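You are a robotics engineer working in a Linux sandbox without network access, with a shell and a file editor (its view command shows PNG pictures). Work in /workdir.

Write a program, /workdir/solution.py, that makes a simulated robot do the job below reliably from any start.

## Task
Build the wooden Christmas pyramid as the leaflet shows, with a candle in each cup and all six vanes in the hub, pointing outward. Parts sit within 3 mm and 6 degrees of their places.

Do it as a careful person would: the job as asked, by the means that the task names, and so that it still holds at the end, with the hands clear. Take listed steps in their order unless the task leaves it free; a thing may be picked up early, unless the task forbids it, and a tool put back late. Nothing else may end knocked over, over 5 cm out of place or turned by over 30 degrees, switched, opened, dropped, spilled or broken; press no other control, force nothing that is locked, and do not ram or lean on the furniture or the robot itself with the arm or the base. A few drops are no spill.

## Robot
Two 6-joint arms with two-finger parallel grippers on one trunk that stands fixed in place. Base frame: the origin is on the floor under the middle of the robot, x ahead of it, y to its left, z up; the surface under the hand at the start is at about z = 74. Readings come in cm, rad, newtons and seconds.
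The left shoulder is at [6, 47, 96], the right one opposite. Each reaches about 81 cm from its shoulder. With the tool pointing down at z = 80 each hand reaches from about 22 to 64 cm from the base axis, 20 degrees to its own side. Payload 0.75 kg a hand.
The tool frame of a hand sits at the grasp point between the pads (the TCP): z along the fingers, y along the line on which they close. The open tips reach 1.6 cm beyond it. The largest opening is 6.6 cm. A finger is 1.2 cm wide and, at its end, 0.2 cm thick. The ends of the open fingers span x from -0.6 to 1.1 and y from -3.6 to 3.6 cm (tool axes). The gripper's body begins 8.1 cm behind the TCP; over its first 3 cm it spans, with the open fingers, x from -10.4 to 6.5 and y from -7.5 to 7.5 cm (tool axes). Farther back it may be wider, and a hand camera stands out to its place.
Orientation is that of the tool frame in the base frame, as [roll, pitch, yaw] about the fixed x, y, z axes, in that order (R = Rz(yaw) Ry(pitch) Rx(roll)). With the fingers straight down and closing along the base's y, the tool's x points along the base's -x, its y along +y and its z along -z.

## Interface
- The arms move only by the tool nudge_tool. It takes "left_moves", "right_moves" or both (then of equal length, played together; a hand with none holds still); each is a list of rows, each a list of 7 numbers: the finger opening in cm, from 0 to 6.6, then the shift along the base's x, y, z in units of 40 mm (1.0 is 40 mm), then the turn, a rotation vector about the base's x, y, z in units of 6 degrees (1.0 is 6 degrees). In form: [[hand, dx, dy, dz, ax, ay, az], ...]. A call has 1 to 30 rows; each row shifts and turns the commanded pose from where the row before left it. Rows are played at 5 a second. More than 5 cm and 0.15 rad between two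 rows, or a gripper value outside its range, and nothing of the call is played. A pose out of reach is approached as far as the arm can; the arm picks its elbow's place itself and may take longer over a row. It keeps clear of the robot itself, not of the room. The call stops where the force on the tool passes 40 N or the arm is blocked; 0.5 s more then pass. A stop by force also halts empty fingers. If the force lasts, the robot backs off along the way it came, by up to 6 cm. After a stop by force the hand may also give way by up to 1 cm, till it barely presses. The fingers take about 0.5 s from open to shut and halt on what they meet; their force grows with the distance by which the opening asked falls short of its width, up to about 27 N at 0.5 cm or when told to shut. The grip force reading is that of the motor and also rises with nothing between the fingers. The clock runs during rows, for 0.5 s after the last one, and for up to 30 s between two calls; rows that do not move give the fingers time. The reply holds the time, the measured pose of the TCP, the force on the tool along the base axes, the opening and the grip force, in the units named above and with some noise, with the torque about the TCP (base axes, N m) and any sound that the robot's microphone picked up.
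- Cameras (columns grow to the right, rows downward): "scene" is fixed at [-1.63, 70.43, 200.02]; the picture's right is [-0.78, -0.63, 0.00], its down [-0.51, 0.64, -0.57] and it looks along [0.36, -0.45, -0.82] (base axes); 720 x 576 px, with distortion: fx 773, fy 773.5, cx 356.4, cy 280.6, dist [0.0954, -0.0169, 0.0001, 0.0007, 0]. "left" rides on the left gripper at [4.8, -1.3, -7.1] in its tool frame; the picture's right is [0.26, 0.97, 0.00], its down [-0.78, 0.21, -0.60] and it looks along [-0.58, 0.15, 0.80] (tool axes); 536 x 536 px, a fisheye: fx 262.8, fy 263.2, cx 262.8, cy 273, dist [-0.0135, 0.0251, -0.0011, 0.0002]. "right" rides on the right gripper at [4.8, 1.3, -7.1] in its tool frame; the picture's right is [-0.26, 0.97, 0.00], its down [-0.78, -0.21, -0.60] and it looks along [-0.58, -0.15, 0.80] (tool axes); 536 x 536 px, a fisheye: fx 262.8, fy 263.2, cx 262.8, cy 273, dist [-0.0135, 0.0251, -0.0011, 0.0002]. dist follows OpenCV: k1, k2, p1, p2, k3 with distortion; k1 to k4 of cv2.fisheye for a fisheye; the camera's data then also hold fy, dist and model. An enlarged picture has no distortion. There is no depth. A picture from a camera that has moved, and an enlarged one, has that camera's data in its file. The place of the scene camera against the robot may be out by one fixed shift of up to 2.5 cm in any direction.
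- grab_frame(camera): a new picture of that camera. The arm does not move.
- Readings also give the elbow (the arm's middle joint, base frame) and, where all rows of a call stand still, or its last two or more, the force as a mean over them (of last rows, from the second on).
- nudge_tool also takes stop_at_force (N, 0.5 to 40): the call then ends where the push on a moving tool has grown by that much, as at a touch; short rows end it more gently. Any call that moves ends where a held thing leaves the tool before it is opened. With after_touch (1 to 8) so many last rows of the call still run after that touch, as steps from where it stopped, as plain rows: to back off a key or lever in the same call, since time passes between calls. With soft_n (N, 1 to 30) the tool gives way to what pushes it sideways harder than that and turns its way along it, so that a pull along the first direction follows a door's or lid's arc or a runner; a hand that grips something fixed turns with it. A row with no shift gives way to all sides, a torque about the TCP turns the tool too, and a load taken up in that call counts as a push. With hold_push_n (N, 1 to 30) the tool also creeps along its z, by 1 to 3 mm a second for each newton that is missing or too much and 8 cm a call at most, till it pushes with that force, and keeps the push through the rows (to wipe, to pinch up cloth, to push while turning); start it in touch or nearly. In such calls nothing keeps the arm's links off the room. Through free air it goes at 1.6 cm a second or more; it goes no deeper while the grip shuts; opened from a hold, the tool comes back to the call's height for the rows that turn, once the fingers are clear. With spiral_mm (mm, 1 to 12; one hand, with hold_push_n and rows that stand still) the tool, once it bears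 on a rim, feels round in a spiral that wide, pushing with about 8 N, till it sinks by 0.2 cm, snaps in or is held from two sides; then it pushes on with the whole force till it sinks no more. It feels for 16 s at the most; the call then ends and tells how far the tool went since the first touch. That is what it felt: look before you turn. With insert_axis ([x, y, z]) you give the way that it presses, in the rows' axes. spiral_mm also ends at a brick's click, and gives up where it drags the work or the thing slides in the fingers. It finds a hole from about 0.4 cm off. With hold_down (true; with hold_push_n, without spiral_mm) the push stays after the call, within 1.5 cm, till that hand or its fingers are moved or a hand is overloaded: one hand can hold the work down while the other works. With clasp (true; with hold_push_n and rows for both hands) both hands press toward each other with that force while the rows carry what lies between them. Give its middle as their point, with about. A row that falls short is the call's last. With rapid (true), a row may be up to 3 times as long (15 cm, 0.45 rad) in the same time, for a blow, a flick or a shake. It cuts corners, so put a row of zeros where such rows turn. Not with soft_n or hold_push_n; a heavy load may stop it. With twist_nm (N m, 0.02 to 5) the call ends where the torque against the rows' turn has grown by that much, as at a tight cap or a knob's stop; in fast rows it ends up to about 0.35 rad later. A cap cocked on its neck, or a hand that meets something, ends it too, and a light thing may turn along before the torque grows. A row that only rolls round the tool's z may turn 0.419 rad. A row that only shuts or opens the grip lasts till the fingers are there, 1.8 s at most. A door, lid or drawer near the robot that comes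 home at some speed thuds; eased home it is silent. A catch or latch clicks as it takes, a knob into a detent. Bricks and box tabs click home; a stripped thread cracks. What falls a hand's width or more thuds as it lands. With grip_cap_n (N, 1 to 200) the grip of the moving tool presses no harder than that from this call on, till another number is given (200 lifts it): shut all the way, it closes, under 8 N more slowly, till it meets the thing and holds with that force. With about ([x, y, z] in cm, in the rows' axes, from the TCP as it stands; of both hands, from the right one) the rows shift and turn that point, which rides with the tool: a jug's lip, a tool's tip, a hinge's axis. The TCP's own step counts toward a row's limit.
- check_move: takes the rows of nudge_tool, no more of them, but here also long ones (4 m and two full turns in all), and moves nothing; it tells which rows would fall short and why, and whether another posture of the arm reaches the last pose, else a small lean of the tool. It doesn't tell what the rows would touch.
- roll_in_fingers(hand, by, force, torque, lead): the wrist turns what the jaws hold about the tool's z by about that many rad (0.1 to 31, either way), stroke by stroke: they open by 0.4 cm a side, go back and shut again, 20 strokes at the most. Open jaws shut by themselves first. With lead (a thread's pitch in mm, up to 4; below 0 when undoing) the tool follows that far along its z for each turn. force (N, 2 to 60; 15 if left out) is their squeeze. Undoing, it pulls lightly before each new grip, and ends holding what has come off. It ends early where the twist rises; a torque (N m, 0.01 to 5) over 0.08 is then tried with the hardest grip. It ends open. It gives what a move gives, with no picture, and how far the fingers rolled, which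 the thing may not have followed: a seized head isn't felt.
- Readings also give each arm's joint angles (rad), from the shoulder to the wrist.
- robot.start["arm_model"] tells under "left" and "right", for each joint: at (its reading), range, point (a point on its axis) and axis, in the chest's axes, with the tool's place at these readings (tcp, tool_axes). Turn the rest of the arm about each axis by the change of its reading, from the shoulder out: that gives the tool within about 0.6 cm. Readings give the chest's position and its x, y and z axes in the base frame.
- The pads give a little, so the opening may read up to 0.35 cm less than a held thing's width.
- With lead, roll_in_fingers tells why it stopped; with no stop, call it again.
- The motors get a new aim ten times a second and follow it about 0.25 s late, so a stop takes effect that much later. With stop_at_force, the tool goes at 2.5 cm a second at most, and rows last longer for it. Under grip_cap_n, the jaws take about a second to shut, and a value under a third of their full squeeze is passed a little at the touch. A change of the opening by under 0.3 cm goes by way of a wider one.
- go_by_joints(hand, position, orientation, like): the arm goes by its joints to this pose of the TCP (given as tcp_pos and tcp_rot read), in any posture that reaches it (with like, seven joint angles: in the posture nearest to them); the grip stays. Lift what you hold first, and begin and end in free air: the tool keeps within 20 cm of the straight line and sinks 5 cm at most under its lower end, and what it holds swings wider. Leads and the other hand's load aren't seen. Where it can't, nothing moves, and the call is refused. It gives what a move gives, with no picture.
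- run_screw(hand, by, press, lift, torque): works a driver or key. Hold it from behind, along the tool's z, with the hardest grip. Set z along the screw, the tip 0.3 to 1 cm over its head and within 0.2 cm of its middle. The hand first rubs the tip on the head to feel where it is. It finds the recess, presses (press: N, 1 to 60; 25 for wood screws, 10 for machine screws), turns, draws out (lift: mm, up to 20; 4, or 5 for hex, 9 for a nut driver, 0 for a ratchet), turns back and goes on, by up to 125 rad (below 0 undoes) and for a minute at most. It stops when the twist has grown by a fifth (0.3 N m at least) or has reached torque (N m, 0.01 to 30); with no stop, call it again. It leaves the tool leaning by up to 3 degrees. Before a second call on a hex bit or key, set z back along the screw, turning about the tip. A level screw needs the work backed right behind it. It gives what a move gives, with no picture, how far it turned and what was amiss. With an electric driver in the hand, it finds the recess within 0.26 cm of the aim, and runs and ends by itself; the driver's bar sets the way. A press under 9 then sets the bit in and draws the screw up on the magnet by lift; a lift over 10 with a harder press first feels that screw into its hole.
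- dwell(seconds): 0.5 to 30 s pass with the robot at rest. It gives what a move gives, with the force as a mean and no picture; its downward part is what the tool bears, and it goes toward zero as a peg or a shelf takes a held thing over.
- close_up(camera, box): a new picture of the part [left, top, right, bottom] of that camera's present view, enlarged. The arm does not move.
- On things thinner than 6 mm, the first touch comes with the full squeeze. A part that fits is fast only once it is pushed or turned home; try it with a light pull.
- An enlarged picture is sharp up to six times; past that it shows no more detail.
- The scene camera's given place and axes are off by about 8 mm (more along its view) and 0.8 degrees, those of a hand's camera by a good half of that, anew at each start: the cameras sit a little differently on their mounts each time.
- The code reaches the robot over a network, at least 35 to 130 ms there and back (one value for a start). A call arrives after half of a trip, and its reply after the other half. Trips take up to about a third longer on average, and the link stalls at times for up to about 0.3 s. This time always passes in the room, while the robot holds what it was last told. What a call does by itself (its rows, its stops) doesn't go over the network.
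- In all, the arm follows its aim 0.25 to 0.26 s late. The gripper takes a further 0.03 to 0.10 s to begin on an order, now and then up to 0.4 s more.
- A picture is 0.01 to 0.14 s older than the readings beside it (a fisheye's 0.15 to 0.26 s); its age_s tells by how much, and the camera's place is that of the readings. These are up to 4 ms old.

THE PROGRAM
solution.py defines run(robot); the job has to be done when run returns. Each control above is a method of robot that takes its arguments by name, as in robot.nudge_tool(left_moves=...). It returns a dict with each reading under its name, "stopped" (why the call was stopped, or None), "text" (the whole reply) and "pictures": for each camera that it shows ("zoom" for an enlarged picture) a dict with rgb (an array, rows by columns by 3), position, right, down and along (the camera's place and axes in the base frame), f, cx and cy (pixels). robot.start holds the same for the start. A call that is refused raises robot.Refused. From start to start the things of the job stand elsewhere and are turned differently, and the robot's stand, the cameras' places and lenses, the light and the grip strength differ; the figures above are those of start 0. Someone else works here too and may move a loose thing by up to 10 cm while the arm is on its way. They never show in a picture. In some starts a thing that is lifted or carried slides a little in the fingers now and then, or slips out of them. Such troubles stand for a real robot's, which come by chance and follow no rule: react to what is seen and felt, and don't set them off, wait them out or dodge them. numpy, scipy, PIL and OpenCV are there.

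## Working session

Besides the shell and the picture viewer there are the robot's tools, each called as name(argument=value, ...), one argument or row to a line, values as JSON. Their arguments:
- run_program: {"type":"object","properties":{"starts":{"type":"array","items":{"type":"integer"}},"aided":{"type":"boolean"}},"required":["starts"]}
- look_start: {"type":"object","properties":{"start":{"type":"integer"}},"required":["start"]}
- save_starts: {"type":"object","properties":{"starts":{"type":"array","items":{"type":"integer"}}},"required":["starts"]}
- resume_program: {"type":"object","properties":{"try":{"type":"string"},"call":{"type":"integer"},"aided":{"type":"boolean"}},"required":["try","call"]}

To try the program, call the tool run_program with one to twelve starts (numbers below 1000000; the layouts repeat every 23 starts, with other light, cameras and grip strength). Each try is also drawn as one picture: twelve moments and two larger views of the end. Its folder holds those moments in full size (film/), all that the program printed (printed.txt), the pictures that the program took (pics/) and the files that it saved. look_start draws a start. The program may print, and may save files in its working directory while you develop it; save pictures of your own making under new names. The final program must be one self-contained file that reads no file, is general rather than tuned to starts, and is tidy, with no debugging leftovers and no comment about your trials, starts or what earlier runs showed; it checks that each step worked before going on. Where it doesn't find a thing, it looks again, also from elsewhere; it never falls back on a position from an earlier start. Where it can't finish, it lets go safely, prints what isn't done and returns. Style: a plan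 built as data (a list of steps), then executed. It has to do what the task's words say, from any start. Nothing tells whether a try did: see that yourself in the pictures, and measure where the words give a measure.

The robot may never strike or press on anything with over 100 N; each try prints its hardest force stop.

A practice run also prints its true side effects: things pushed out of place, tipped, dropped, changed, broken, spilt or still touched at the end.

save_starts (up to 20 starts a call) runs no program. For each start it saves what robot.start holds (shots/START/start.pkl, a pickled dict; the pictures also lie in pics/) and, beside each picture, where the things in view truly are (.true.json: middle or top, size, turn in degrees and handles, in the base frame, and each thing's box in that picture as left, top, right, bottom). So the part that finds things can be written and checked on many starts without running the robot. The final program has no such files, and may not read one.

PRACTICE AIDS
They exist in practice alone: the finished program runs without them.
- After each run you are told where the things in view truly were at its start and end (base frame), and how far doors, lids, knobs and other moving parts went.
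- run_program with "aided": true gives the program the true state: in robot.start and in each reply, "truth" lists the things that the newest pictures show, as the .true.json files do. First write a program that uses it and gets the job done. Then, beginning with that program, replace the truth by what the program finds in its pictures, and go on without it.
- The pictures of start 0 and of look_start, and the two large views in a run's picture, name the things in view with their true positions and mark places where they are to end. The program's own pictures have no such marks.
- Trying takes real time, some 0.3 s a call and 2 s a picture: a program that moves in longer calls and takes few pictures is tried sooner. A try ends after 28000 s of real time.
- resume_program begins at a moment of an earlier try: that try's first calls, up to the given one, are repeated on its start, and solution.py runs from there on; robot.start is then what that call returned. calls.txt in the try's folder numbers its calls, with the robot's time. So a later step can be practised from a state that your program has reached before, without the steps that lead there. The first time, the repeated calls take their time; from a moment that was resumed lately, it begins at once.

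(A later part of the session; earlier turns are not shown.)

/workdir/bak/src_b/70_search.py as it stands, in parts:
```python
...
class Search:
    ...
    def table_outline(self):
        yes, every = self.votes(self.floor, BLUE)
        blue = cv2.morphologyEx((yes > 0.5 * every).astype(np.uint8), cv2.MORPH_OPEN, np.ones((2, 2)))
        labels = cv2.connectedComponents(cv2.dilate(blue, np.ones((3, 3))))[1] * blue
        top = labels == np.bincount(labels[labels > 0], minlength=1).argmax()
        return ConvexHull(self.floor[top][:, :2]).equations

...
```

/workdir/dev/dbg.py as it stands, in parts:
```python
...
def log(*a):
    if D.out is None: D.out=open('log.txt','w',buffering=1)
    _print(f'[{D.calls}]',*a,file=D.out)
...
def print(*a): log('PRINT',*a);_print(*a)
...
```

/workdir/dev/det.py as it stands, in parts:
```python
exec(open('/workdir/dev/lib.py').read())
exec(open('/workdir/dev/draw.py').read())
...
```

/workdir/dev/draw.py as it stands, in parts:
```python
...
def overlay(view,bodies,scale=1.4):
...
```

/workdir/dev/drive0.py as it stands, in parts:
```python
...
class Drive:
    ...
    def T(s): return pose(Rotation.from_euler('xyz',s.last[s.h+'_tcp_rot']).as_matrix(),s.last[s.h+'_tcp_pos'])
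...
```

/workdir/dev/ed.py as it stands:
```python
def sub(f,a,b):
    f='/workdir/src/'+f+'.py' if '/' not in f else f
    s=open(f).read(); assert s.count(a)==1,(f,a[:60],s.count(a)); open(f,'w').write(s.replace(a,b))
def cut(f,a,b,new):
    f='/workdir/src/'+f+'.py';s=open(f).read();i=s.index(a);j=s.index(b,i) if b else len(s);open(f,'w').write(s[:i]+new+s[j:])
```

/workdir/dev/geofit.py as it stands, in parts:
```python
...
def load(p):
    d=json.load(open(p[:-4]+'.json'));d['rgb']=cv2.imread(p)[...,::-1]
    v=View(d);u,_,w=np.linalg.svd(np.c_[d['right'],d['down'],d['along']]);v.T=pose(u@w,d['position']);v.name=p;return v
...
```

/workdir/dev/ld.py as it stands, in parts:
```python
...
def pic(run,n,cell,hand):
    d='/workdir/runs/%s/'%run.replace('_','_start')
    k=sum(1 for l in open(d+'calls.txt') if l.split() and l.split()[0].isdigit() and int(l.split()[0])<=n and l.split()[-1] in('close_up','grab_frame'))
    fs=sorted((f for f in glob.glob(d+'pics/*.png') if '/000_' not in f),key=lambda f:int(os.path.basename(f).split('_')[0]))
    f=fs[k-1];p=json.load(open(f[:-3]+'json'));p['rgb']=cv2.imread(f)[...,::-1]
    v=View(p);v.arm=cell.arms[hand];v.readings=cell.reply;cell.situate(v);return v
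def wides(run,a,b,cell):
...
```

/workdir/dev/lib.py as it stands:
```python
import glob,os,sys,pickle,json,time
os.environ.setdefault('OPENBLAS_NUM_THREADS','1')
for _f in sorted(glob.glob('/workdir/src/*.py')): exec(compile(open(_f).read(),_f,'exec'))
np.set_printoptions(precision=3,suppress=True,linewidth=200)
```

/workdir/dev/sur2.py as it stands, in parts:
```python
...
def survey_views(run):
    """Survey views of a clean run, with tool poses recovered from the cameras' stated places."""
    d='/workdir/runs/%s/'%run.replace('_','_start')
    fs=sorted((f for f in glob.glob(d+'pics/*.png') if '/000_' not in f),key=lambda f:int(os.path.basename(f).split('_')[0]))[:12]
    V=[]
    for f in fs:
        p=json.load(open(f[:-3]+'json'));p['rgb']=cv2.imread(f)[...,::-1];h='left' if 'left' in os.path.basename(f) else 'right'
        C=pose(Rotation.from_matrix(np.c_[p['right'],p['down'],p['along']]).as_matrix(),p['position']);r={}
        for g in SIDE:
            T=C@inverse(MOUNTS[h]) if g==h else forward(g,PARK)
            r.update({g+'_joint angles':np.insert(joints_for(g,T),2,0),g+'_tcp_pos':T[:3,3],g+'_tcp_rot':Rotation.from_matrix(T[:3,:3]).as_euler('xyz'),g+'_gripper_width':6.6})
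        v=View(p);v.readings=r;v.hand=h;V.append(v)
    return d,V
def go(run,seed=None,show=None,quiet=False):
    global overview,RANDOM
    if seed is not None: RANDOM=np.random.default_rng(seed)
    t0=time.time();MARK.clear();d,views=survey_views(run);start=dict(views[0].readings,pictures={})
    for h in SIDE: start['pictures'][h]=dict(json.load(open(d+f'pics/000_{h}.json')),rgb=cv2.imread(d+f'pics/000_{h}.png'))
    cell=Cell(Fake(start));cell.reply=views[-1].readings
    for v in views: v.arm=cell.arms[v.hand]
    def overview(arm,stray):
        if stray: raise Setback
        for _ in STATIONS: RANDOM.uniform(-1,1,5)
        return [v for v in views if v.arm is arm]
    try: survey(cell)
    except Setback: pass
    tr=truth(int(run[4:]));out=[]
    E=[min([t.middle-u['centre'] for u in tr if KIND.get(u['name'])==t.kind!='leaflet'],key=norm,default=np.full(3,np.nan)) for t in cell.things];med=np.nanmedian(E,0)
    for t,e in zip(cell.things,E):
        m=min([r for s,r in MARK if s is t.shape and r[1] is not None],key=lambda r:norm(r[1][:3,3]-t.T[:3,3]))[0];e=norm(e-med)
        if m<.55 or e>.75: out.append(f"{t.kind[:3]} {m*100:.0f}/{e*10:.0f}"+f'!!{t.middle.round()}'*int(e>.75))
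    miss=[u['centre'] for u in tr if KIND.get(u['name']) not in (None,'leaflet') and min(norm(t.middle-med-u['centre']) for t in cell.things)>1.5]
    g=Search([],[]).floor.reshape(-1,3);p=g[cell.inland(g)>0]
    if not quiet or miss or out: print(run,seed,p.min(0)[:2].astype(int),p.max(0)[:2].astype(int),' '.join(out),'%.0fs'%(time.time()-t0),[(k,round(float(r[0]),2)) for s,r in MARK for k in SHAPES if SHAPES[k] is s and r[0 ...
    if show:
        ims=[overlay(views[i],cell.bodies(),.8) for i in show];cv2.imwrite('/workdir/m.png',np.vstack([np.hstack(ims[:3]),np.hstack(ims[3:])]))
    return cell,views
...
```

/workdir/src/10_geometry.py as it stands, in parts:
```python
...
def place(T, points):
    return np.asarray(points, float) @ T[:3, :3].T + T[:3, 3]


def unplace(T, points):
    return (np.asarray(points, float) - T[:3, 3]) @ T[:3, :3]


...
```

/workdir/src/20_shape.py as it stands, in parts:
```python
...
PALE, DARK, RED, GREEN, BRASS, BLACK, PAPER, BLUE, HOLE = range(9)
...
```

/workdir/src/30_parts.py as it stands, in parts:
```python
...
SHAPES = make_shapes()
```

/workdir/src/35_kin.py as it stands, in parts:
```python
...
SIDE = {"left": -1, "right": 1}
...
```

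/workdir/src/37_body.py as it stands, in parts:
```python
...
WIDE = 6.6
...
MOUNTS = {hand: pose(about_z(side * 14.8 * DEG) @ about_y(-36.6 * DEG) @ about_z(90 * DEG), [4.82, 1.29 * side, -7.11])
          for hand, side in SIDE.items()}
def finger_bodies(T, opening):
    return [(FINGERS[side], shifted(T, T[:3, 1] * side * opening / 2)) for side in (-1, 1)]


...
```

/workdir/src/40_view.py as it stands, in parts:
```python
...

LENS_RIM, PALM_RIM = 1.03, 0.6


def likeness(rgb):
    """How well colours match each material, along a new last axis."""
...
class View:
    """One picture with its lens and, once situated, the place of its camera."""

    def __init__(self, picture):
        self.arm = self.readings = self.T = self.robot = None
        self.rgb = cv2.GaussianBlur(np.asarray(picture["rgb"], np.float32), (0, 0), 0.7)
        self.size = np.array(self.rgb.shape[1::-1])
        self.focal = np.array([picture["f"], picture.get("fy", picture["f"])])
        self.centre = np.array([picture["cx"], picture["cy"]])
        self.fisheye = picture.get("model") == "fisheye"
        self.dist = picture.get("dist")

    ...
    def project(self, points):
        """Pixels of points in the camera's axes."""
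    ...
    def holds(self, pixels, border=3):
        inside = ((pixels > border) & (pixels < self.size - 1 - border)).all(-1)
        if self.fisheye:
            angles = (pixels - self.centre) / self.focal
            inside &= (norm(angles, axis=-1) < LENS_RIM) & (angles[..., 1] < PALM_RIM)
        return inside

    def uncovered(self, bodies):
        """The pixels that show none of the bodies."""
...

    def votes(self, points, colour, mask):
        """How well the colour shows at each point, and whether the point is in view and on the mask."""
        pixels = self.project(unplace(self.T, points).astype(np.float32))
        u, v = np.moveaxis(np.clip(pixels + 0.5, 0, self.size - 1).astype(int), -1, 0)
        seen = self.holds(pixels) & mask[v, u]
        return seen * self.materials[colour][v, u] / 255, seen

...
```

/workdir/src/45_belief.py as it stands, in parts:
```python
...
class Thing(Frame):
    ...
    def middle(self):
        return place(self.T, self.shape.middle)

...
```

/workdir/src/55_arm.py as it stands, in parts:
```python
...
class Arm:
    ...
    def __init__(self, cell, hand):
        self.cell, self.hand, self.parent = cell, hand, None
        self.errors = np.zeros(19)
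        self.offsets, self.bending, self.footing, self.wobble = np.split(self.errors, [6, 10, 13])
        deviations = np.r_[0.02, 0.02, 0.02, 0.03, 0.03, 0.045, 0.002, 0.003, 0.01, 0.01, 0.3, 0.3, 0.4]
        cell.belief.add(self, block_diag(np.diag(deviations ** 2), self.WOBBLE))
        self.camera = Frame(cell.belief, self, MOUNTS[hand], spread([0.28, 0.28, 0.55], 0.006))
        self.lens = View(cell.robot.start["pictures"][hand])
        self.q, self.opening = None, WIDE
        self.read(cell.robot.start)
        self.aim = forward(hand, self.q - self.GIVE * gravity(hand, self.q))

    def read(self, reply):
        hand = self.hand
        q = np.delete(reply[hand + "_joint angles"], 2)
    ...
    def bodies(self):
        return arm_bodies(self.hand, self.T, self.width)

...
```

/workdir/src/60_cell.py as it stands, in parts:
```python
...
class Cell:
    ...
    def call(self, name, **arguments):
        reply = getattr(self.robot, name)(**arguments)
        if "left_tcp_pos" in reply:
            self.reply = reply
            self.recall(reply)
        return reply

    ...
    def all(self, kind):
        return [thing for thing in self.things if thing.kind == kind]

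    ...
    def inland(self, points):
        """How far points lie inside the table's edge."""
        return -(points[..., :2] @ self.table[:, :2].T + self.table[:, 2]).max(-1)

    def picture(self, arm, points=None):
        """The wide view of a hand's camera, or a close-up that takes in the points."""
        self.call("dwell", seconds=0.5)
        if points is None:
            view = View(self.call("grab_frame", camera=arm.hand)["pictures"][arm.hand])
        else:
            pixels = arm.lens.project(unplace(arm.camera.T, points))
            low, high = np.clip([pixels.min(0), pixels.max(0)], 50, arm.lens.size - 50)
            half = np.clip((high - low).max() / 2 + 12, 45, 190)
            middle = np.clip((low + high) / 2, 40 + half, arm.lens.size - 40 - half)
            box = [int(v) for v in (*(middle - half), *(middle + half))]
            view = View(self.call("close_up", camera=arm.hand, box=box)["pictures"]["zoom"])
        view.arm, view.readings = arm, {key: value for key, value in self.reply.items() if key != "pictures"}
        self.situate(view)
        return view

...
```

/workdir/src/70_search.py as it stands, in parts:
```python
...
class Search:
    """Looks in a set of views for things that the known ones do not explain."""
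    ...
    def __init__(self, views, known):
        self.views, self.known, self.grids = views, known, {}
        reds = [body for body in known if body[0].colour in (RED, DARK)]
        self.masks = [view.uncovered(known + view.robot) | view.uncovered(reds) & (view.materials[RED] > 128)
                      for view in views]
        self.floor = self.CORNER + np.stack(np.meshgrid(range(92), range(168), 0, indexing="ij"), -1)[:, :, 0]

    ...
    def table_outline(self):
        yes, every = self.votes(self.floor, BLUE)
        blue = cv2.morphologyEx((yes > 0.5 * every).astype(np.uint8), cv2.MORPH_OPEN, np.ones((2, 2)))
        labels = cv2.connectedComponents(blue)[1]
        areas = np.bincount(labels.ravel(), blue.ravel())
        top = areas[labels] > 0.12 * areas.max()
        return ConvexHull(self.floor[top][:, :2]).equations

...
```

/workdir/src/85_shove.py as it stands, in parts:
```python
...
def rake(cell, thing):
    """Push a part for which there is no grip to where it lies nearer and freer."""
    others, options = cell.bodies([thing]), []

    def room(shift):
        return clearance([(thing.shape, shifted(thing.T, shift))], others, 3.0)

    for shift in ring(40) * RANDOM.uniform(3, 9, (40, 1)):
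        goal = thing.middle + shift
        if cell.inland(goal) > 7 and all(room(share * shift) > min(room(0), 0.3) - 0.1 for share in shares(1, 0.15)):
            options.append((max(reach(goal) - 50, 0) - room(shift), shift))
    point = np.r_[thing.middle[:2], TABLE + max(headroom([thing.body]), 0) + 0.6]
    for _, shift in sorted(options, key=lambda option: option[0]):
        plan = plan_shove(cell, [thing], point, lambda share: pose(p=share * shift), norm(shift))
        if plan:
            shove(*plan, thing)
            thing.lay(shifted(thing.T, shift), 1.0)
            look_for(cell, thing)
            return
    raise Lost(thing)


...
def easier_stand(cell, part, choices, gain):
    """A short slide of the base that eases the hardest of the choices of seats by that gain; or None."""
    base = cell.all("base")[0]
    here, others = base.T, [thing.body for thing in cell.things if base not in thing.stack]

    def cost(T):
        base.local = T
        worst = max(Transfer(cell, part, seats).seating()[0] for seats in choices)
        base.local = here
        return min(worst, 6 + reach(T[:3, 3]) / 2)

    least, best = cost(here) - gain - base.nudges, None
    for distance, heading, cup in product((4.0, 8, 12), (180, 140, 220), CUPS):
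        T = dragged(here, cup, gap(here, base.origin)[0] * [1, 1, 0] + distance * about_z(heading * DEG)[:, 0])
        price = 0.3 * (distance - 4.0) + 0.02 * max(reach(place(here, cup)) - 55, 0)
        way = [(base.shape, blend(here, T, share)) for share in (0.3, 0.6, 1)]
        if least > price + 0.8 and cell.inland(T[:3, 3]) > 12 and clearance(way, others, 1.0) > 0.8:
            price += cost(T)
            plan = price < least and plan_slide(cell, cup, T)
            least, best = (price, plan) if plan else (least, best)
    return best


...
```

```bash
cd /workdir && cat dev/draw.py; cat > /tmp/a.py <<'E'
import sys; sys.argv=['a']
exec(open('/workdir/dev/sur2.py').read())
LOG=[];_c=Search.check
def check(s,shape,T,tilt,*a):
    r=_c(s,shape,T,tilt,*a)
    if shape is SHAPES['vane']: LOG.append((r[0],tilt,place(r[1],shape.middle),r[1][:3,2],r[1][:3,0]))
    return r
Search.check=check
cell,views=go('030_115',1)
for l in LOG:
    if norm(l[2][:2]-[32,-28])<4: print('%.2f'%l[0],*l[1:])
print([ (t.kind,t.middle.round(1)) for t in cell.things if t.kind in('vane','base','hub')])
t=min(cell.all('vane'),key=lambda t:norm(t.middle[:2]-[32,-28]))
ims=[]
for v in views:
    if v.hand=='right':
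        im=overlay(v,cell.bodies(),4);p=(v.project(unplace(v.T,t.middle))*4).astype(int)
        im=cv2.copyMakeBorder(im,300,300,300,300,cv2.BORDER_CONSTANT);p=np.clip(p,0,2100)+300
        ims.append(im[p[1]-240:p[1]+240,p[0]-240:p[0]+240])
cv2.imwrite('/workdir/m.png',np.vstack([np.hstack(ims[:3]),np.hstack(ims[3:])]))
E
python3 /tmp/a.py
```

```text
KIND={'pyramid base':'base','small red candle':'candle','carousel spindle':'spindle','turned fir':'fir','red crossbar':'crossbar','fan hub':'hub','fan vane':'vane','candle block':'holder','vane block':'rack','spindle block':'stand','pyramid leaflet':'leaflet'}
def overlay(view,bodies,scale=1.4):
    im=cv2.resize(np.ascontiguousarray(view.rgb[...,::-1].astype(np.uint8)),None,fx=scale,fy=scale,interpolation=cv2.INTER_CUBIC)
    robot=view.robot;view.robot=[];every=bodies+robot
    for k,(s,T) in enumerate(every):
        px=edges_in_view(s,T,view,every[:k]+every[k+1:])[0][0]
        for p in px: cv2.circle(im,tuple((((p+.5)*scale-.5)*8).round().astype(int)),6,(0,255,0) if k<len(bodies) else (0,255,255),-1,cv2.LINE_AA,3)
    view.robot=robot
    return im
030_115 1 [ 30 -57] [100  69] van 69/16!![ 32. -28.  77.] 17s  [[31.7, -28.4, 75.9]]
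0.17 0 [ 32.427 -25.838  76.716] [-0.  0.  1.] [-0.992  0.123 -0.   ]
0.21 0.4 [ 32.196 -25.678  77.155] [-0.115 -0.008  0.993] [-0.989  0.093 -0.113]
0.14 0 [ 32.316 -31.106  76.7  ] [ 0. -0.  1.] [-1.    -0.017  0.   ]
0.13 0.4 [ 32.212 -31.148  76.512] [0.169 0.025 0.985] [-0.983  0.078  0.166]
0.17 0 [ 31.698 -26.047  76.713] [-0.001  0.     1.   ] [-0.998  0.063 -0.001]
0.21 0.4 [ 32.132 -25.76   77.17 ] [-0.084  0.017  0.996] [-0.993  0.078 -0.085]
0.15 0 [ 32.236 -30.579  76.695] [0.001 0.    1.   ] [-1.     0.017  0.   ]
0.14 0.4 [ 32.199 -30.867  76.485] [0.158 0.017 0.987] [-0.983  0.098  0.156]
0.16 0 [ 32.601 -25.849  76.724] [-0. -0.  1.] [-0.991  0.136 -0.   ]
0.18 0.4 [ 32.683 -25.845  76.996] [ 0.008 -0.032  0.999] [-0.991  0.131  0.012]
0.15 0 [ 32.262 -31.198  76.697] [ 0. -0.  1.] [-0.991  0.132  0.   ]
0.13 0.4 [ 32.139 -31.231  76.531] [0.156 0.045 0.987] [-0.985  0.076  0.152]
0.16 0 [ 32.634 -25.88   76.723] [-0.    -0.001  1.   ] [-0.991  0.131 -0.   ]
0.22 0.4 [ 32.128 -25.73   77.206] [-0.075 -0.008  0.997] [-0.994  0.083 -0.075]
0.15 0 [ 32.268 -30.656  76.697] [ 0. -0.  1.] [-0.992  0.125  0.   ]
0.14 0.4 [ 32.203 -30.825  76.486] [0.155 0.007 0.988] [-0.986  0.069  0.154]
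0.18 0 [ 32.7   -25.89   76.726] [-0.    -0.001  1.   ] [-0.991  0.131 -0.   ]
0.20 0.4 [ 32.171 -25.759  77.122] [-0.112  0.014  0.994] [-0.99   0.079 -0.113]
0.15 0 [ 32.24  -31.18   76.693] [ 0.    -0.001  1.   ] [-0.992  0.126  0.   ]
0.13 0.4 [ 32.232 -31.024  76.524] [ 0.156 -0.009  0.988] [-0.985  0.07   0.156]
0.17 0 [ 32.395 -25.858  76.719] [ 0. -0.  1.] [-0.992  0.128  0.   ]
0.21 0.4 [ 32.199 -25.639  77.124] [-0.12  -0.022  0.993] [-0.987  0.106 -0.117]
0.13 0 [ 32.26  -30.769  76.694] [ 0.    -0.001  1.   ] [-0.996  0.092  0.   ]
0.15 0.4 [ 32.121 -31.583  76.679] [0.174 0.034 0.984] [-0.984 -0.025  0.175]
0.81 0.6 [ 31.347 -28.506  76.073] [0.417 0.243 0.876] [ 0.47  -0.882  0.02 ]
0.38 0.6 [ 31.73  -28.217  75.751] [-0.756 -0.357  0.549] [ 0.359 -0.927 -0.109]
0.74 0.6 [ 31.932 -28.124  77.383] [-0.361 -0.248 -0.899] [ 0.48  -0.876  0.049]
0.36 0.6 [ 30.736 -28.746  76.713] [ 0.647  0.343 -0.681] [ 0.375 -0.921 -0.108]
0.14 0.6 [ 31.318 -28.639  76.103] [0.756 0.65  0.073] [-0.649  0.76  -0.044]
0.19 0.6 [ 30.704 -28.392  77.038] [-0.153  0.366 -0.918] [-0.416  0.819  0.396]
0.14 0.6 [ 32.48  -27.604  76.244] [-0.752 -0.65  -0.109] [-0.65   0.759 -0.041]
0.14 0.6 [ 31.554 -28.293  76.013] [-0.139 -0.232  0.963] [-0.543  0.831  0.122]
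-0.04 0.6 [ 33.482 -30.165  75.778] [-0.31  -0.142  0.94 ] [-0.327  0.944  0.034]
-0.11 0.6 [ 32.231 -30.522  75.353] [0.86  0.475 0.188] [-0.466  0.88  -0.09 ]
0.01 0.6 [ 33.027 -29.517  75.677] [ 0.317  0.296 -0.901] [-0.342  0.922  0.183]
-0.03 0.6 [ 33.587 -29.571  75.684] [-0.834 -0.494 -0.246] [-0.486  0.869 -0.095]
0.05 0.6 [ 33.662 -27.171  75.671] [ 0.865 -0.1    0.491] [0.039 0.99  0.133]
0.01 0.6 [ 35.131 -26.249  77.037] [ 0.274 -0.018 -0.961] [0.198 0.98  0.039]
0.23 0.6 [ 35.581 -26.503  76.845] [-0.978  0.048 -0.203] [0.035 0.997 0.071]
0.09 0.6 [ 35.396 -26.43   75.702] [-0.172  0.035  0.984] [ 0.188  0.982 -0.002]
-0.05 0.6 [ 33.304 -30.246  75.352] [ 0.103 -0.119 -0.988] [-0.339 -0.938  0.077]
-0.58 0.6 [ 32.095 -29.929  74.98 ] [ 0.986 -0.145 -0.082] [-0.16  -0.963 -0.219]
-0.39 0.6 [ 33.356 -29.752  74.449] [ 0.111 -0.076  0.991] [-0.407 -0.913 -0.024]
-0.50 0.6 [ 34.434 -30.117  74.665] [-0.927  0.332  0.173] [-0.354 -0.929 -0.113]
[('base', array([51.6,  6.3, 83. ])), ('hub', array([ 55.2, -17.8,  76.6])), ('vane', array([ 40.7, -16.2,  76.6])), ('vane', array([ 40.9, -11.2,  76.6])), ('vane', array([ 46.9, -30.6,  75.1])), ('vane', array([ 46.6, -46.1,  75.1])), ('vane', array([ 58.5, -28.6,  75.1])), ('vane', array([ 31.9, -28.1,  77.3]))]
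```

View /workdir/m.png

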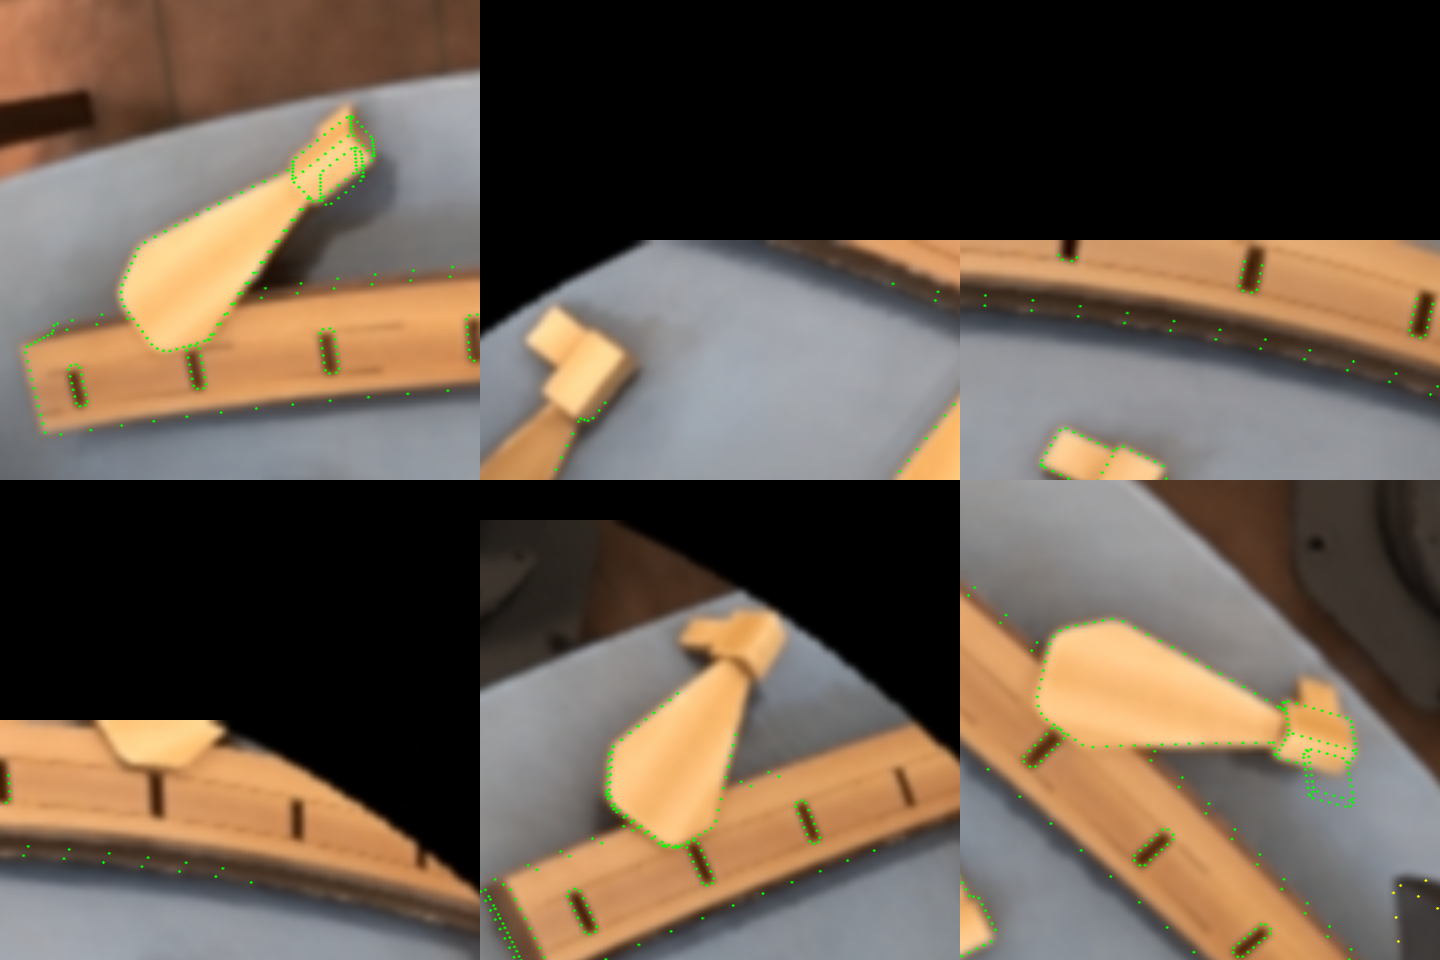

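```bash
cd /workdir && cat > /tmp/cache.py <<'E'
import sys; A=sys.argv[1:]; sys.argv=['a']
exec(open('/workdir/dev/sur2.py').read())
for run in A:
    cell,views=go(run,1)
    S=Search(views,cell.bodies());out=[]
    for v,m in zip(views,S.masks):
        px=v.project(unplace(v.T,S.floor).astype(np.float32));u,w=np.moveaxis(np.clip(px+.5,0,v.size-1).astype(int),-1,0)
        f=~v.uncovered(v.robot[:2]);f=cv2.erode(f.astype(np.uint8),np.ones((7,7)))>0
        out.append((v.rgb[w,u],v.holds(px)&m[w,u],v.hand,np.median(v.rgb[f],0)))
    pickle.dump((out,cell.inland(S.floor)),open(f'/tmp/tab_{run}.pkl','wb'))
E
(python3 /tmp/cache.py 029_103 029_104 029_105 029_106 029_107 029_108 029_109 029_110 029_111 029_112 029_113 029_114 > /tmp/o1 2>&1 &) ; python3 /tmp/cache.py 030_115 030_116 030_117 030_118 030_119 030_120 030_121 030_122 030_123 030_124 030_125 030_136; sleep 15; cat /tmp/o1
```

```text
030_115 1 [ 30 -57] [100  69] van 69/16!![ 32. -28.  77.] 14s  [[31.7, -28.4, 75.9]]
030_116 1 [ 30 -53] [101  74]  31s [('base', 0.0), ('stand', 0.0)] 
030_117 1 [ 36 -48] [104  79]  21s [('base', 0.0)] 
030_118 1 [ 35 -53] [104  74]  11s  
030_119 1 [ 26 -57] [97 70]  19s  
030_120 1 [ 30 -63] [100  64]  14s  
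030_121 1 [ 25 -48] [97 79]  17s [('base', 0.0)] 
030_122 1 [ 30 -62] [101  65]  12s  
030_123 1 [ 25 -68] [96 59]  10s  
030_124 1 [ 31 -62] [101  64]  10s  
030_125 1 [ 30 -52] [101  75]  10s  
030_136 1 [ 25 -67] [97 60]  13s [('stand', 0.0)] 
029_103 1 [ 30 -62] [101  65]  14s  
029_104 1 [ 30 -63] [102  64]  18s [('base', 0.35)] 
029_105 1 [ 31 -67] [102  60]  36s [('base', 0.33)] 
029_106 1 [ 25 -52] [96 75]  18s  
029_107 1 [ 30 -57] [102  70]  12s  
029_108 1 [ 25 -57] [97 70]  9s  
029_109 1 [ 36 -57] [104  69]  14s [('stand', 0.0)] 
029_110 1 [ 30 -67] [102  60]  12s  
029_111 1 [ 31 -62] [102  65]  12s  
029_112 1 [ 30 -62] [102  64]  11s  
029_113 1 [ 25 -67] [97 60]  14s [('stand', 0.05)] 
029_114 1 [ 30 -62] [103  65]  12s  
```

```bash
cd /workdir && cat > /tmp/b.py <<'E'
exec(open('/workdir/dev/lib.py').read())
rows=[]
for run in ['030_115','030_116','030_117','030_118','029_109','029_105']:
    out,inl=pickle.load(open(f'/tmp/tab_{run}.pkl','rb'))
    rgb=np.array([o[0] for o in out]);seen=np.array([o[1] for o in out])
    print(run,[np.mean([o[3] for o in out if o[2]==h],0).round() for h in SIDE])
    med=np.nan_to_num(np.nanmedian(np.where(seen[...,None],rgb,np.nan),0)).astype(np.uint8)
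    yes=(likeness(rgb)[...,BLUE]*seen).sum(0);ev=seen.sum(0)
    a=cv2.resize(med[...,::-1],None,fx=4,fy=4,interpolation=cv2.INTER_NEAREST)
    for m,c in (((yes>.5*ev),(255,0,0)),(inl>0,(0,255,0))):
        m=cv2.resize(m.astype(np.uint8),None,fx=4,fy=4,interpolation=cv2.INTER_NEAREST)
        cv2.drawContours(a,cv2.findContours(m,cv2.RETR_LIST,cv2.CHAIN_APPROX_NONE)[0],-1,c,1)
    cv2.putText(a,run,(4,16),0,.5,(255,255,255),1)
    rows.append(a)
cv2.imwrite('m.png',np.vstack([np.hstack(rows[i:i+2]) for i in (0,2,4)]))
E
python3 /tmp/b.py 2>&1 | grep -v -i warn
```

```text
  med=np.nan_to_num(np.nanmedian(np.where(seen[...,None],rgb,np.nan),0)).astype(np.uint8)
030_115 [array([43., 39., 36.], dtype=float32), array([43., 37., 32.], dtype=float32)]
030_116 [array([44., 42., 40.], dtype=float32), array([45., 42., 39.], dtype=float32)]
030_117 [array([43., 41., 38.], dtype=float32), array([48., 43., 40.], dtype=float32)]
030_118 [array([39., 37., 35.], dtype=float32), array([42., 40., 37.], dtype=float32)]
029_109 [array([36., 32., 30.], dtype=float32), array([39., 36., 34.], dtype=float32)]
029_105 [array([47., 45., 41.], dtype=float32), array([46., 44., 41.], dtype=float32)]
```

View /workdir/m.png

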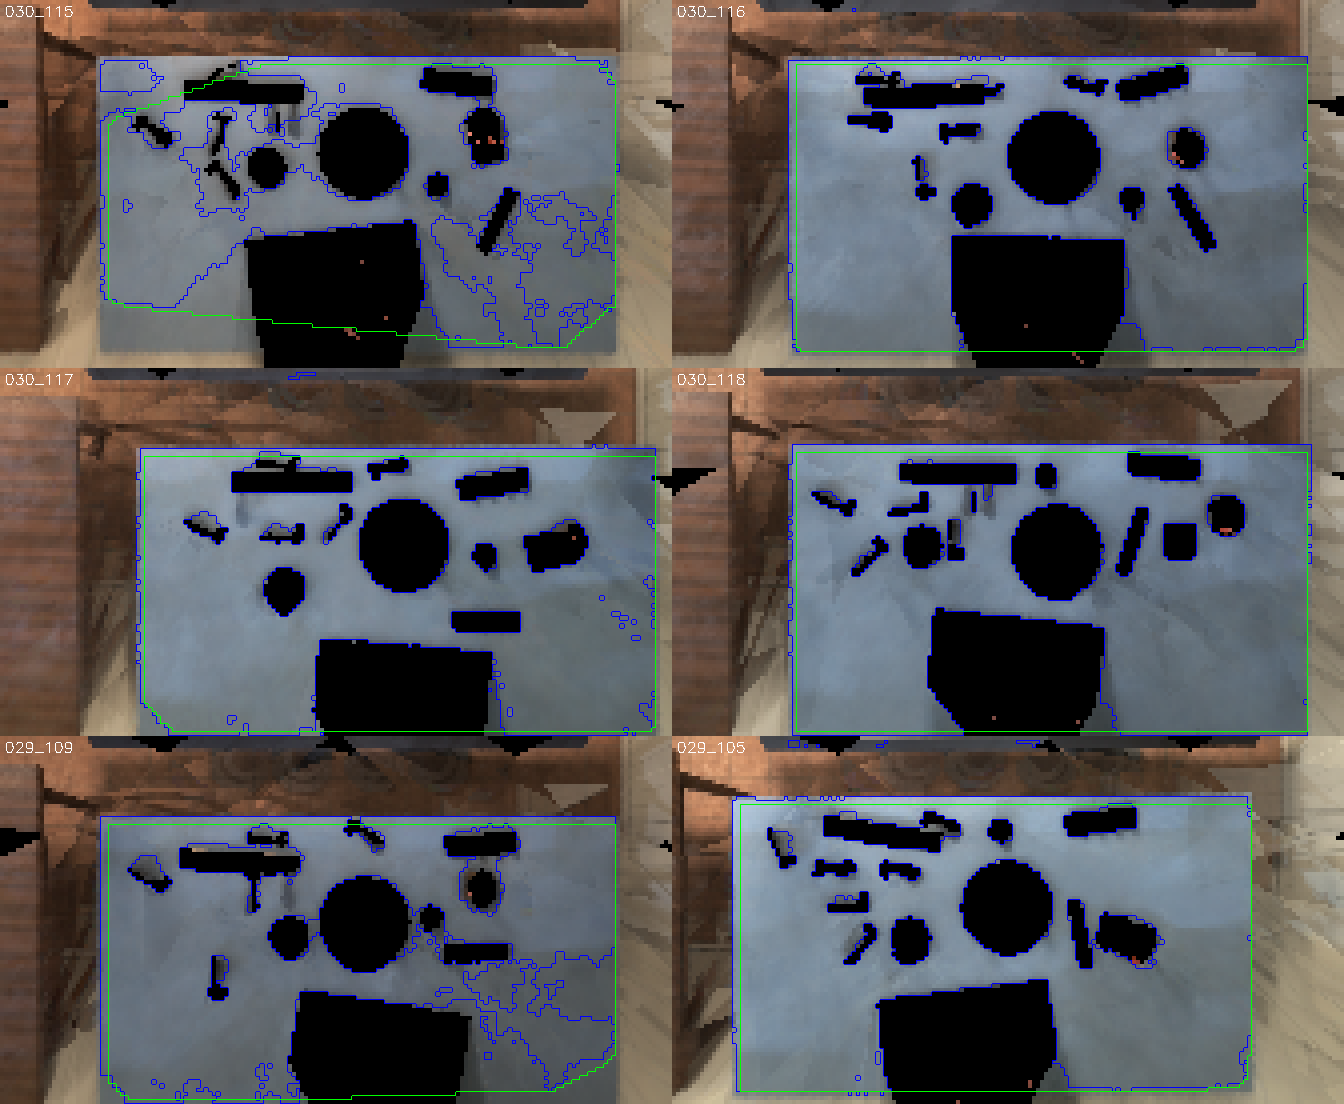

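```bash
cd /workdir && cat > /tmp/c.py <<'E'
exec(open('/workdir/dev/lib.py').read())
R=[]
def ch(c): l=np.log(c);return np.array([l[0]-l[1],l[1]-l[2]])
for f in sorted(glob.glob('/tmp/tab_*.pkl')):
    run=f[9:-4];out,inl=pickle.load(open(f,'rb'));d='/workdir/runs/%s/'%run.replace('_','_start')
    near=(inl>2)&(np.arange(92)[:,None]+14<65)
    for h in SIDE:
        tab=np.median(np.vstack([o[0][o[1]&near] for o in out if o[2]==h]),0);fin=np.mean([o[3] for o in out if o[2]==h],0)
        v=View(dict(json.load(open(d+f'pics/000_{h}.json')),rgb=cv2.imread(d+f'pics/000_{h}.png')[...,::-1]));v.T=MOUNTS[h]
        m=~v.uncovered(finger_bodies(np.eye(4),WIDE));m&=v.holds(np.moveaxis(np.mgrid[:536,:536][::-1],0,-1));st=np.median(v.rgb[m],0)
        R.append(np.r_[ch(tab),ch(fin),ch(st),tab.mean(),st.mean()])
        if run in('030_115','029_109','030_125'): print(run,h,R[-1])
R=np.array(R);print(R.mean(0),R.std(0),R.min(0),R.max(0),sep='\n');print((R[:,:2]-R[:,2:4]).std(0),(R[:,:2]-R[:,4:6]).std(0));print(np.corrcoef(R.T).round(2))
E
python3 /tmp/c.py
```

```text
029_109 left [ -0.078  -0.089   0.113   0.088   0.136   0.122 111.035  40.101]
029_109 right [ -0.085  -0.096   0.077   0.04    0.111   0.101 114.499  35.777]
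030_115 left [ -0.088  -0.084   0.093   0.098   0.132   0.129 128.166  45.231]
030_115 right [ -0.037  -0.039   0.154   0.146   0.174   0.153 128.968  43.694]
030_125 left [ -0.096  -0.078   0.087   0.103   0.097   0.109 142.832  47.532]
030_125 right [ -0.138  -0.102   0.031   0.046   0.021   0.049 159.412  51.847]
[ -0.118  -0.105   0.06    0.065   0.078   0.081 130.422  46.038]
[ 0.032  0.023  0.04   0.029  0.039  0.034 14.337  6.385]
[ -0.188  -0.149  -0.046  -0.004   0.001  -0.004 106.633  32.406]
[ -0.037  -0.039   0.154   0.146   0.174   0.153 174.852  59.867]
[0.012 0.014] [0.015 0.025]
[[ 1.    0.79  0.97  0.75  0.93  0.64  0.16  0.12]
 [ 0.79  1.    0.74  0.88  0.68  0.7   0.38  0.33]
 [ 0.97  0.74  1.    0.77  0.9   0.59  0.17  0.17]
 [ 0.75  0.88  0.77  1.    0.69  0.71  0.24  0.22]
 [ 0.93  0.68  0.9   0.69  1.    0.71  0.01  0.02]
 [ 0.64  0.7   0.59  0.71  0.71  1.   -0.01  0.02]
 [ 0.16  0.38  0.17  0.24  0.01 -0.01  1.    0.71]
 [ 0.12  0.33  0.17  0.22  0.02  0.02  0.71  1.  ]]
```

```bash
cd /workdir && python3 - <<'E'
exec(open('dev/ed.py').read())
sub('70_search','''np.ones((2, 2)))''','''np.ones((3, 3)))''')
sub('70_search','''        return ConvexHull(self.floor[top][:, :2]).equations''','''        return ConvexHull(cv2.boxPoints(cv2.minAreaRect(self.floor[top][:, :2].astype(np.float32)))).equations''')
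sub('40_view','''    def __init__(self, picture):
        self.arm = self.readings = self.T = self.robot = None
        self.rgb = cv2.GaussianBlur(np.asarray(picture["rgb"], np.float32), (0, 0), 0.7)
''','''    def __init__(self, picture, balance=1.0):
        self.arm = self.readings = self.T = self.robot = None
        self.rgb = cv2.GaussianBlur(np.asarray(picture["rgb"], np.float32), (0, 0), 0.7) * np.float32(balance)
''')
sub('40_view','''LENS_RIM, PALM_RIM = 1.03, 0.6
''','''LENS_RIM, PALM_RIM = 1.03, 0.6
FINGER_TINT = np.array([1.08, 1.0, 0.92])
''')
sub('40_view','''    def votes(self, points, colour, mask):''','''    def white_balance(self, fingers):
        """Colour gains that take out most of the cast that shows on the black fingers."""
        pixels = np.argwhere(~self.uncovered(fingers))
        cast = np.median(self.rgb[tuple(pixels[self.holds(pixels[:, ::-1])].T)], axis=0) / FINGER_TINT + 1
        return np.clip(cast.mean() / cast, 0.8, 1.25) ** 0.7

    def votes(self, points, colour, mask):''')
sub('55_arm','''        self.lens = View(cell.robot.start["pictures"][hand])
        self.q, self.opening = None, WIDE
        self.read(cell.robot.start)
''','''        self.q, self.opening = None, WIDE
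        self.read(cell.robot.start)
        self.lens = View(cell.robot.start["pictures"][hand])
        self.lens.T = self.camera.T
        self.balance = self.lens.white_balance(finger_bodies(self.T, self.width))
''')
sub('60_cell','''            view = View(self.call("grab_frame", camera=arm.hand)["pictures"][arm.hand])''','''            view = View(self.call("grab_frame", camera=arm.hand)["pictures"][arm.hand], arm.balance)''')
sub('60_cell','''box=box)["pictures"]["zoom"])''','''box=box)["pictures"]["zoom"], arm.balance)''')
sub('85_shove','cell.inland(goal) > 7','cell.inland(goal) > 8')
sub('85_shove','cell.inland(T[:3, 3]) > 12','cell.inland(T[:3, 3]) > 13')
E
sed -i "s/    for v in views: v.arm=cell.arms\[v.hand\]/    for v in views: v.arm=cell.arms[v.hand];v.rgb=v.rgb*np.float32(v.arm.balance)/" dev/sur2.py
sed -i "s/v=View(p);v.arm=cell.arms\[hand\]/v=View(p,getattr(cell.arms[hand],'balance',1));v.arm=cell.arms[hand]/" dev/ld.py
(python3 /tmp/cache.py 029_103 029_104 029_105 029_106 029_107 029_108 029_109 029_110 029_111 029_112 029_113 029_114 > /tmp/o1 2>&1 &) ; python3 /tmp/cache.py 030_115 030_116 030_117 030_118 030_119 030_120 030_121 030_122 030_123 030_124 030_125 030_136; sleep 15; cat /tmp/o1; python3 /tmp/b.py 2>&1 | grep -v -i warn | tail -6
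```

```text
Traceback (most recent call last):
  File "/tmp/cache.py", line 4, in <module>
    cell,views=go(run,1)
               ~~^^^^^^^
  File "<string>", line 27, in go
  File "/workdir/src/72_survey.py", line 107, in survey
    if cell.things or find_base(cell, views):
                      ~~~~~~~~~^^^^^^^^^^^^^
  File "/workdir/src/72_survey.py", line 75, in find_base
    cell.table = Search(views, []).table_outline()
                 ~~~~~~~~~~~~~~~~~~~~~~~~~~~~~~~^^
  File "/workdir/src/70_search.py", line 71, in table_outline
    return ConvexHull(cv2.boxPoints(cv2.minAreaRect(self.floor[top][:, :2].astype(np.float32)))).equations
           ~~~~~~~~~~^^^^^^^^^^^^^^^^^^^^^^^^^^^^^^^^^^^^^^^^^^^^^^^^^^^^^^^^^^^^^^^^^^^^^^^^^^^
  File "scipy/spatial/_qhull.pyx", line 2492, in scipy.spatial._qhull.ConvexHull.__init__
  File "scipy/spatial/_qhull.pyx", line 356, in scipy.spatial._qhull._Qhull.__init__
scipy.spatial._qhull.QhullError: QH6421 qhull internal error (qh_maxsimplex): qh.MAXwidth required for qh_maxsimplex.  Used to estimate determinate

While executing:  | qhull i Qt
Options selected for Qhull 2020.2.r 2020/08/31:
  run-id 1485178631  incidence  Qtriangulate  _pre-merge  _zero-centrum
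  _max-width  0  Error-roundoff  0  _one-merge  0  _near-inside  0
  Visible-distance  0  U-max-coplanar  0  Width-outside  0  _wide-facet  0
  _maxoutside  0

A Qhull internal error has occurred.  Please send the input and output to
qhull_bug@qhull.org. If you can duplicate the error with logging ('T4z'), please
include the log file.

030_115 [array([43., 39., 36.], dtype=float32), array([43., 37., 32.], dtype=float32)]
030_116 [array([44., 42., 40.], dtype=float32), array([45., 42., 39.], dtype=float32)]
030_117 [array([43., 41., 38.], dtype=float32), array([48., 43., 40.], dtype=float32)]
030_118 [array([39., 37., 35.], dtype=float32), array([42., 40., 37.], dtype=float32)]
029_109 [array([36., 32., 30.], dtype=float32), array([39., 36., 34.], dtype=float32)]
029_105 [array([47., 45., 41.], dtype=float32), array([46., 44., 41.], dtype=float32)]Traceback (most recent call last):
  File "/tmp/cache.py", line 4, in <module>
    cell,views=go(run,1)
               ~~^^^^^^^
  File "<string>", line 27, in go
  File "/workdir/src/72_survey.py", line 107, in survey
    if cell.things or find_base(cell, views):
                      ~~~~~~~~~^^^^^^^^^^^^^
  File "/workdir/src/72_survey.py", line 75, in find_base
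    cell.table = Search(views, []).table_outline()
                 ~~~~~~~~~~~~~~~~~~~~~~~~~~~~~~~^^
  File "/workdir/src/70_search.py", line 71, in table_outline
    return ConvexHull(cv2.boxPoints(cv2.minAreaRect(self.floor[top][:, :2].astype(np.float32)))).equations
           ~~~~~~~~~~^^^^^^^^^^^^^^^^^^^^^^^^^^^^^^^^^^^^^^^^^^^^^^^^^^^^^^^^^^^^^^^^^^^^^^^^^^^
  File "scipy/spatial/_qhull.pyx", line 2492, in scipy.spatial._qhull.ConvexHull.__init__
  File "scipy/spatial/_qhull.pyx", line 356, in scipy.spatial._qhull._Qhull.__init__
scipy.spatial._qhull.QhullError: QH6421 qhull internal error (qh_maxsimplex): qh.MAXwidth required for qh_maxsimplex.  Used to estimate determinate

While executing:  | qhull i Qt
Options selected for Qhull 2020.2.r 2020/08/31:
  run-id 1485178631  incidence  Qtriangulate  _pre-merge  _zero-centrum
  _max-width  0  Error-roundoff  0  _one-merge  0  _near-inside  0
  Visible-distance  0  U-max-coplanar  0  Width-outside  0  _wide-facet  0
  _maxoutside  0

A Qhull internal error has occurred.  Please send the input and output to
qhull_bug@qhull.org. If you can duplicate the error with logging ('T4z'), please
include the log file.
```

View /workdir/m.png

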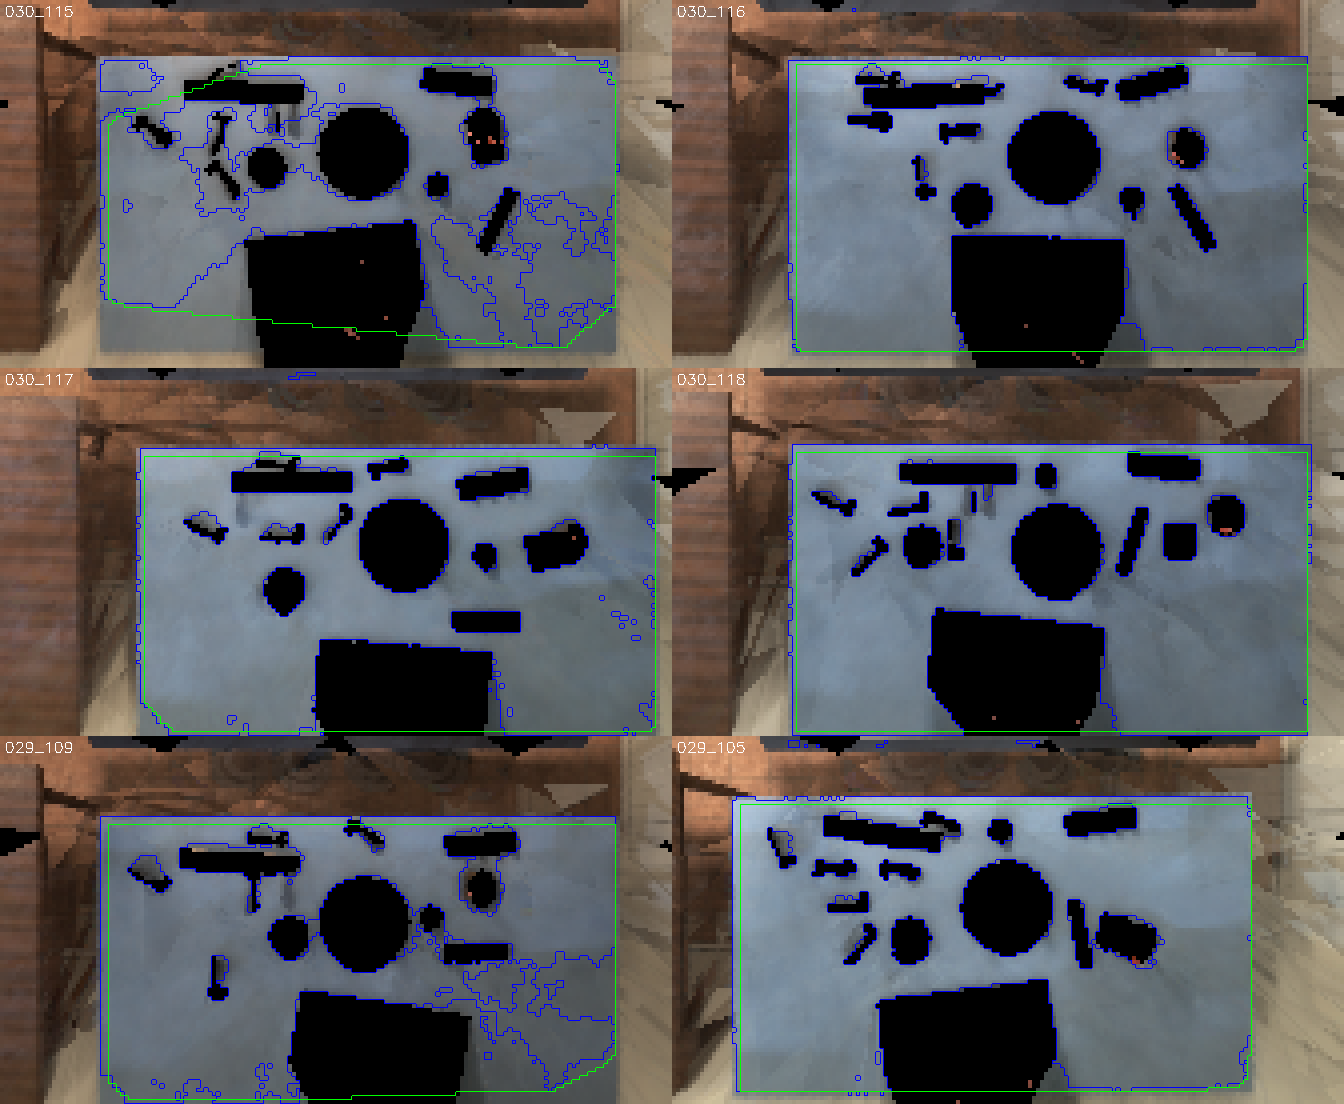

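```bash
cd /workdir && sed -i "s/rgb=cv2.imread(d+f'pics\/000_{h}.png'))/rgb=cv2.imread(d+f'pics\/000_{h}.png')[...,::-1])/" dev/sur2.py dev/sur.py
(python3 /tmp/cache.py 029_103 029_104 029_105 029_106 029_107 029_108 029_109 029_110 029_111 029_112 029_113 029_114 > /tmp/o1 2>&1 &) ; python3 /tmp/cache.py 030_115 030_116 030_117 030_118 030_119 030_120 030_121 030_122 030_123 030_124 030_125 030_136 2>&1 | tail -14; sleep 15; tail -14 /tmp/o1; python3 /tmp/b.py 2>&1 | grep -v -i warn | tail -6 | tr -d ' ' | sed 's/array//g;s/,dtype=float32//g'
```

```text
030_115 1 [ 29 -58] [100  68]  13s  
030_116 1 [ 29 -54] [100  73]  31s [('base', 0.0), ('stand', 0.0)] 
030_117 1 [ 35 -49] [104  78]  23s [('base', 0.0)] 
030_118 1 [ 34 -53] [104  73]  13s  
030_119 1 [ 25 -58] [96 69]  24s  
030_120 1 [ 27 -65] [102  64]  18s  
030_121 1 [ 23 -50] [97 79]  21s [('base', 0.0)] 
030_122 1 [ 29 -63] [100  64]  15s  
030_123 1 [ 24 -69] [95 58]  13s  
030_124 1 [ 29 -63] [100  63]  12s  
030_125 1 [ 29 -53] [99 74]  12s  
030_136 1 [ 23 -69] [97 60]  14s [('stand', 0.3)] 
029_103 1 [ 29 -63] [100  64]  15s  
029_104 1 [ 29 -64] [101  63]  18s [('base', 0.36)] 
029_105 1 [ 30 -68] [101  59]  38s [('base', 0.45), ('base', 0.33)] 
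029_106 1 [ 24 -53] [95 74]  17s  
029_107 1 [ 29 -58] [100  69]  11s  
029_108 1 [ 24 -58] [95 69]  8s  
029_109 1 [ 35 -58] [104  68]  17s [('stand', 0.0)] [[72.8, -29.6, 75.0]]
029_110 1 [ 28 -69] [102  60]  15s  
029_111 1 [ 30 -63] [101  64]  12s  
029_112 1 [ 28 -64] [102  64]  12s  
029_113 1 [ 24 -68] [95 59]  14s [('stand', 0.32)] 
029_114 1 [ 30 -63] [101  64]  13s  
030_115[([42.,39.,37.]),([41.,37.,34.])]
030_116[([44.,42.,40.]),([45.,42.,39.])]
030_117[([43.,40.,38.]),([48.,43.,40.])]
030_118[([39.,37.,35.]),([43.,40.,36.])]
029_109[([35.,33.,31.]),([38.,36.,35.])]
029_105[([47.,45.,42.]),([46.,44.,41.])]
```

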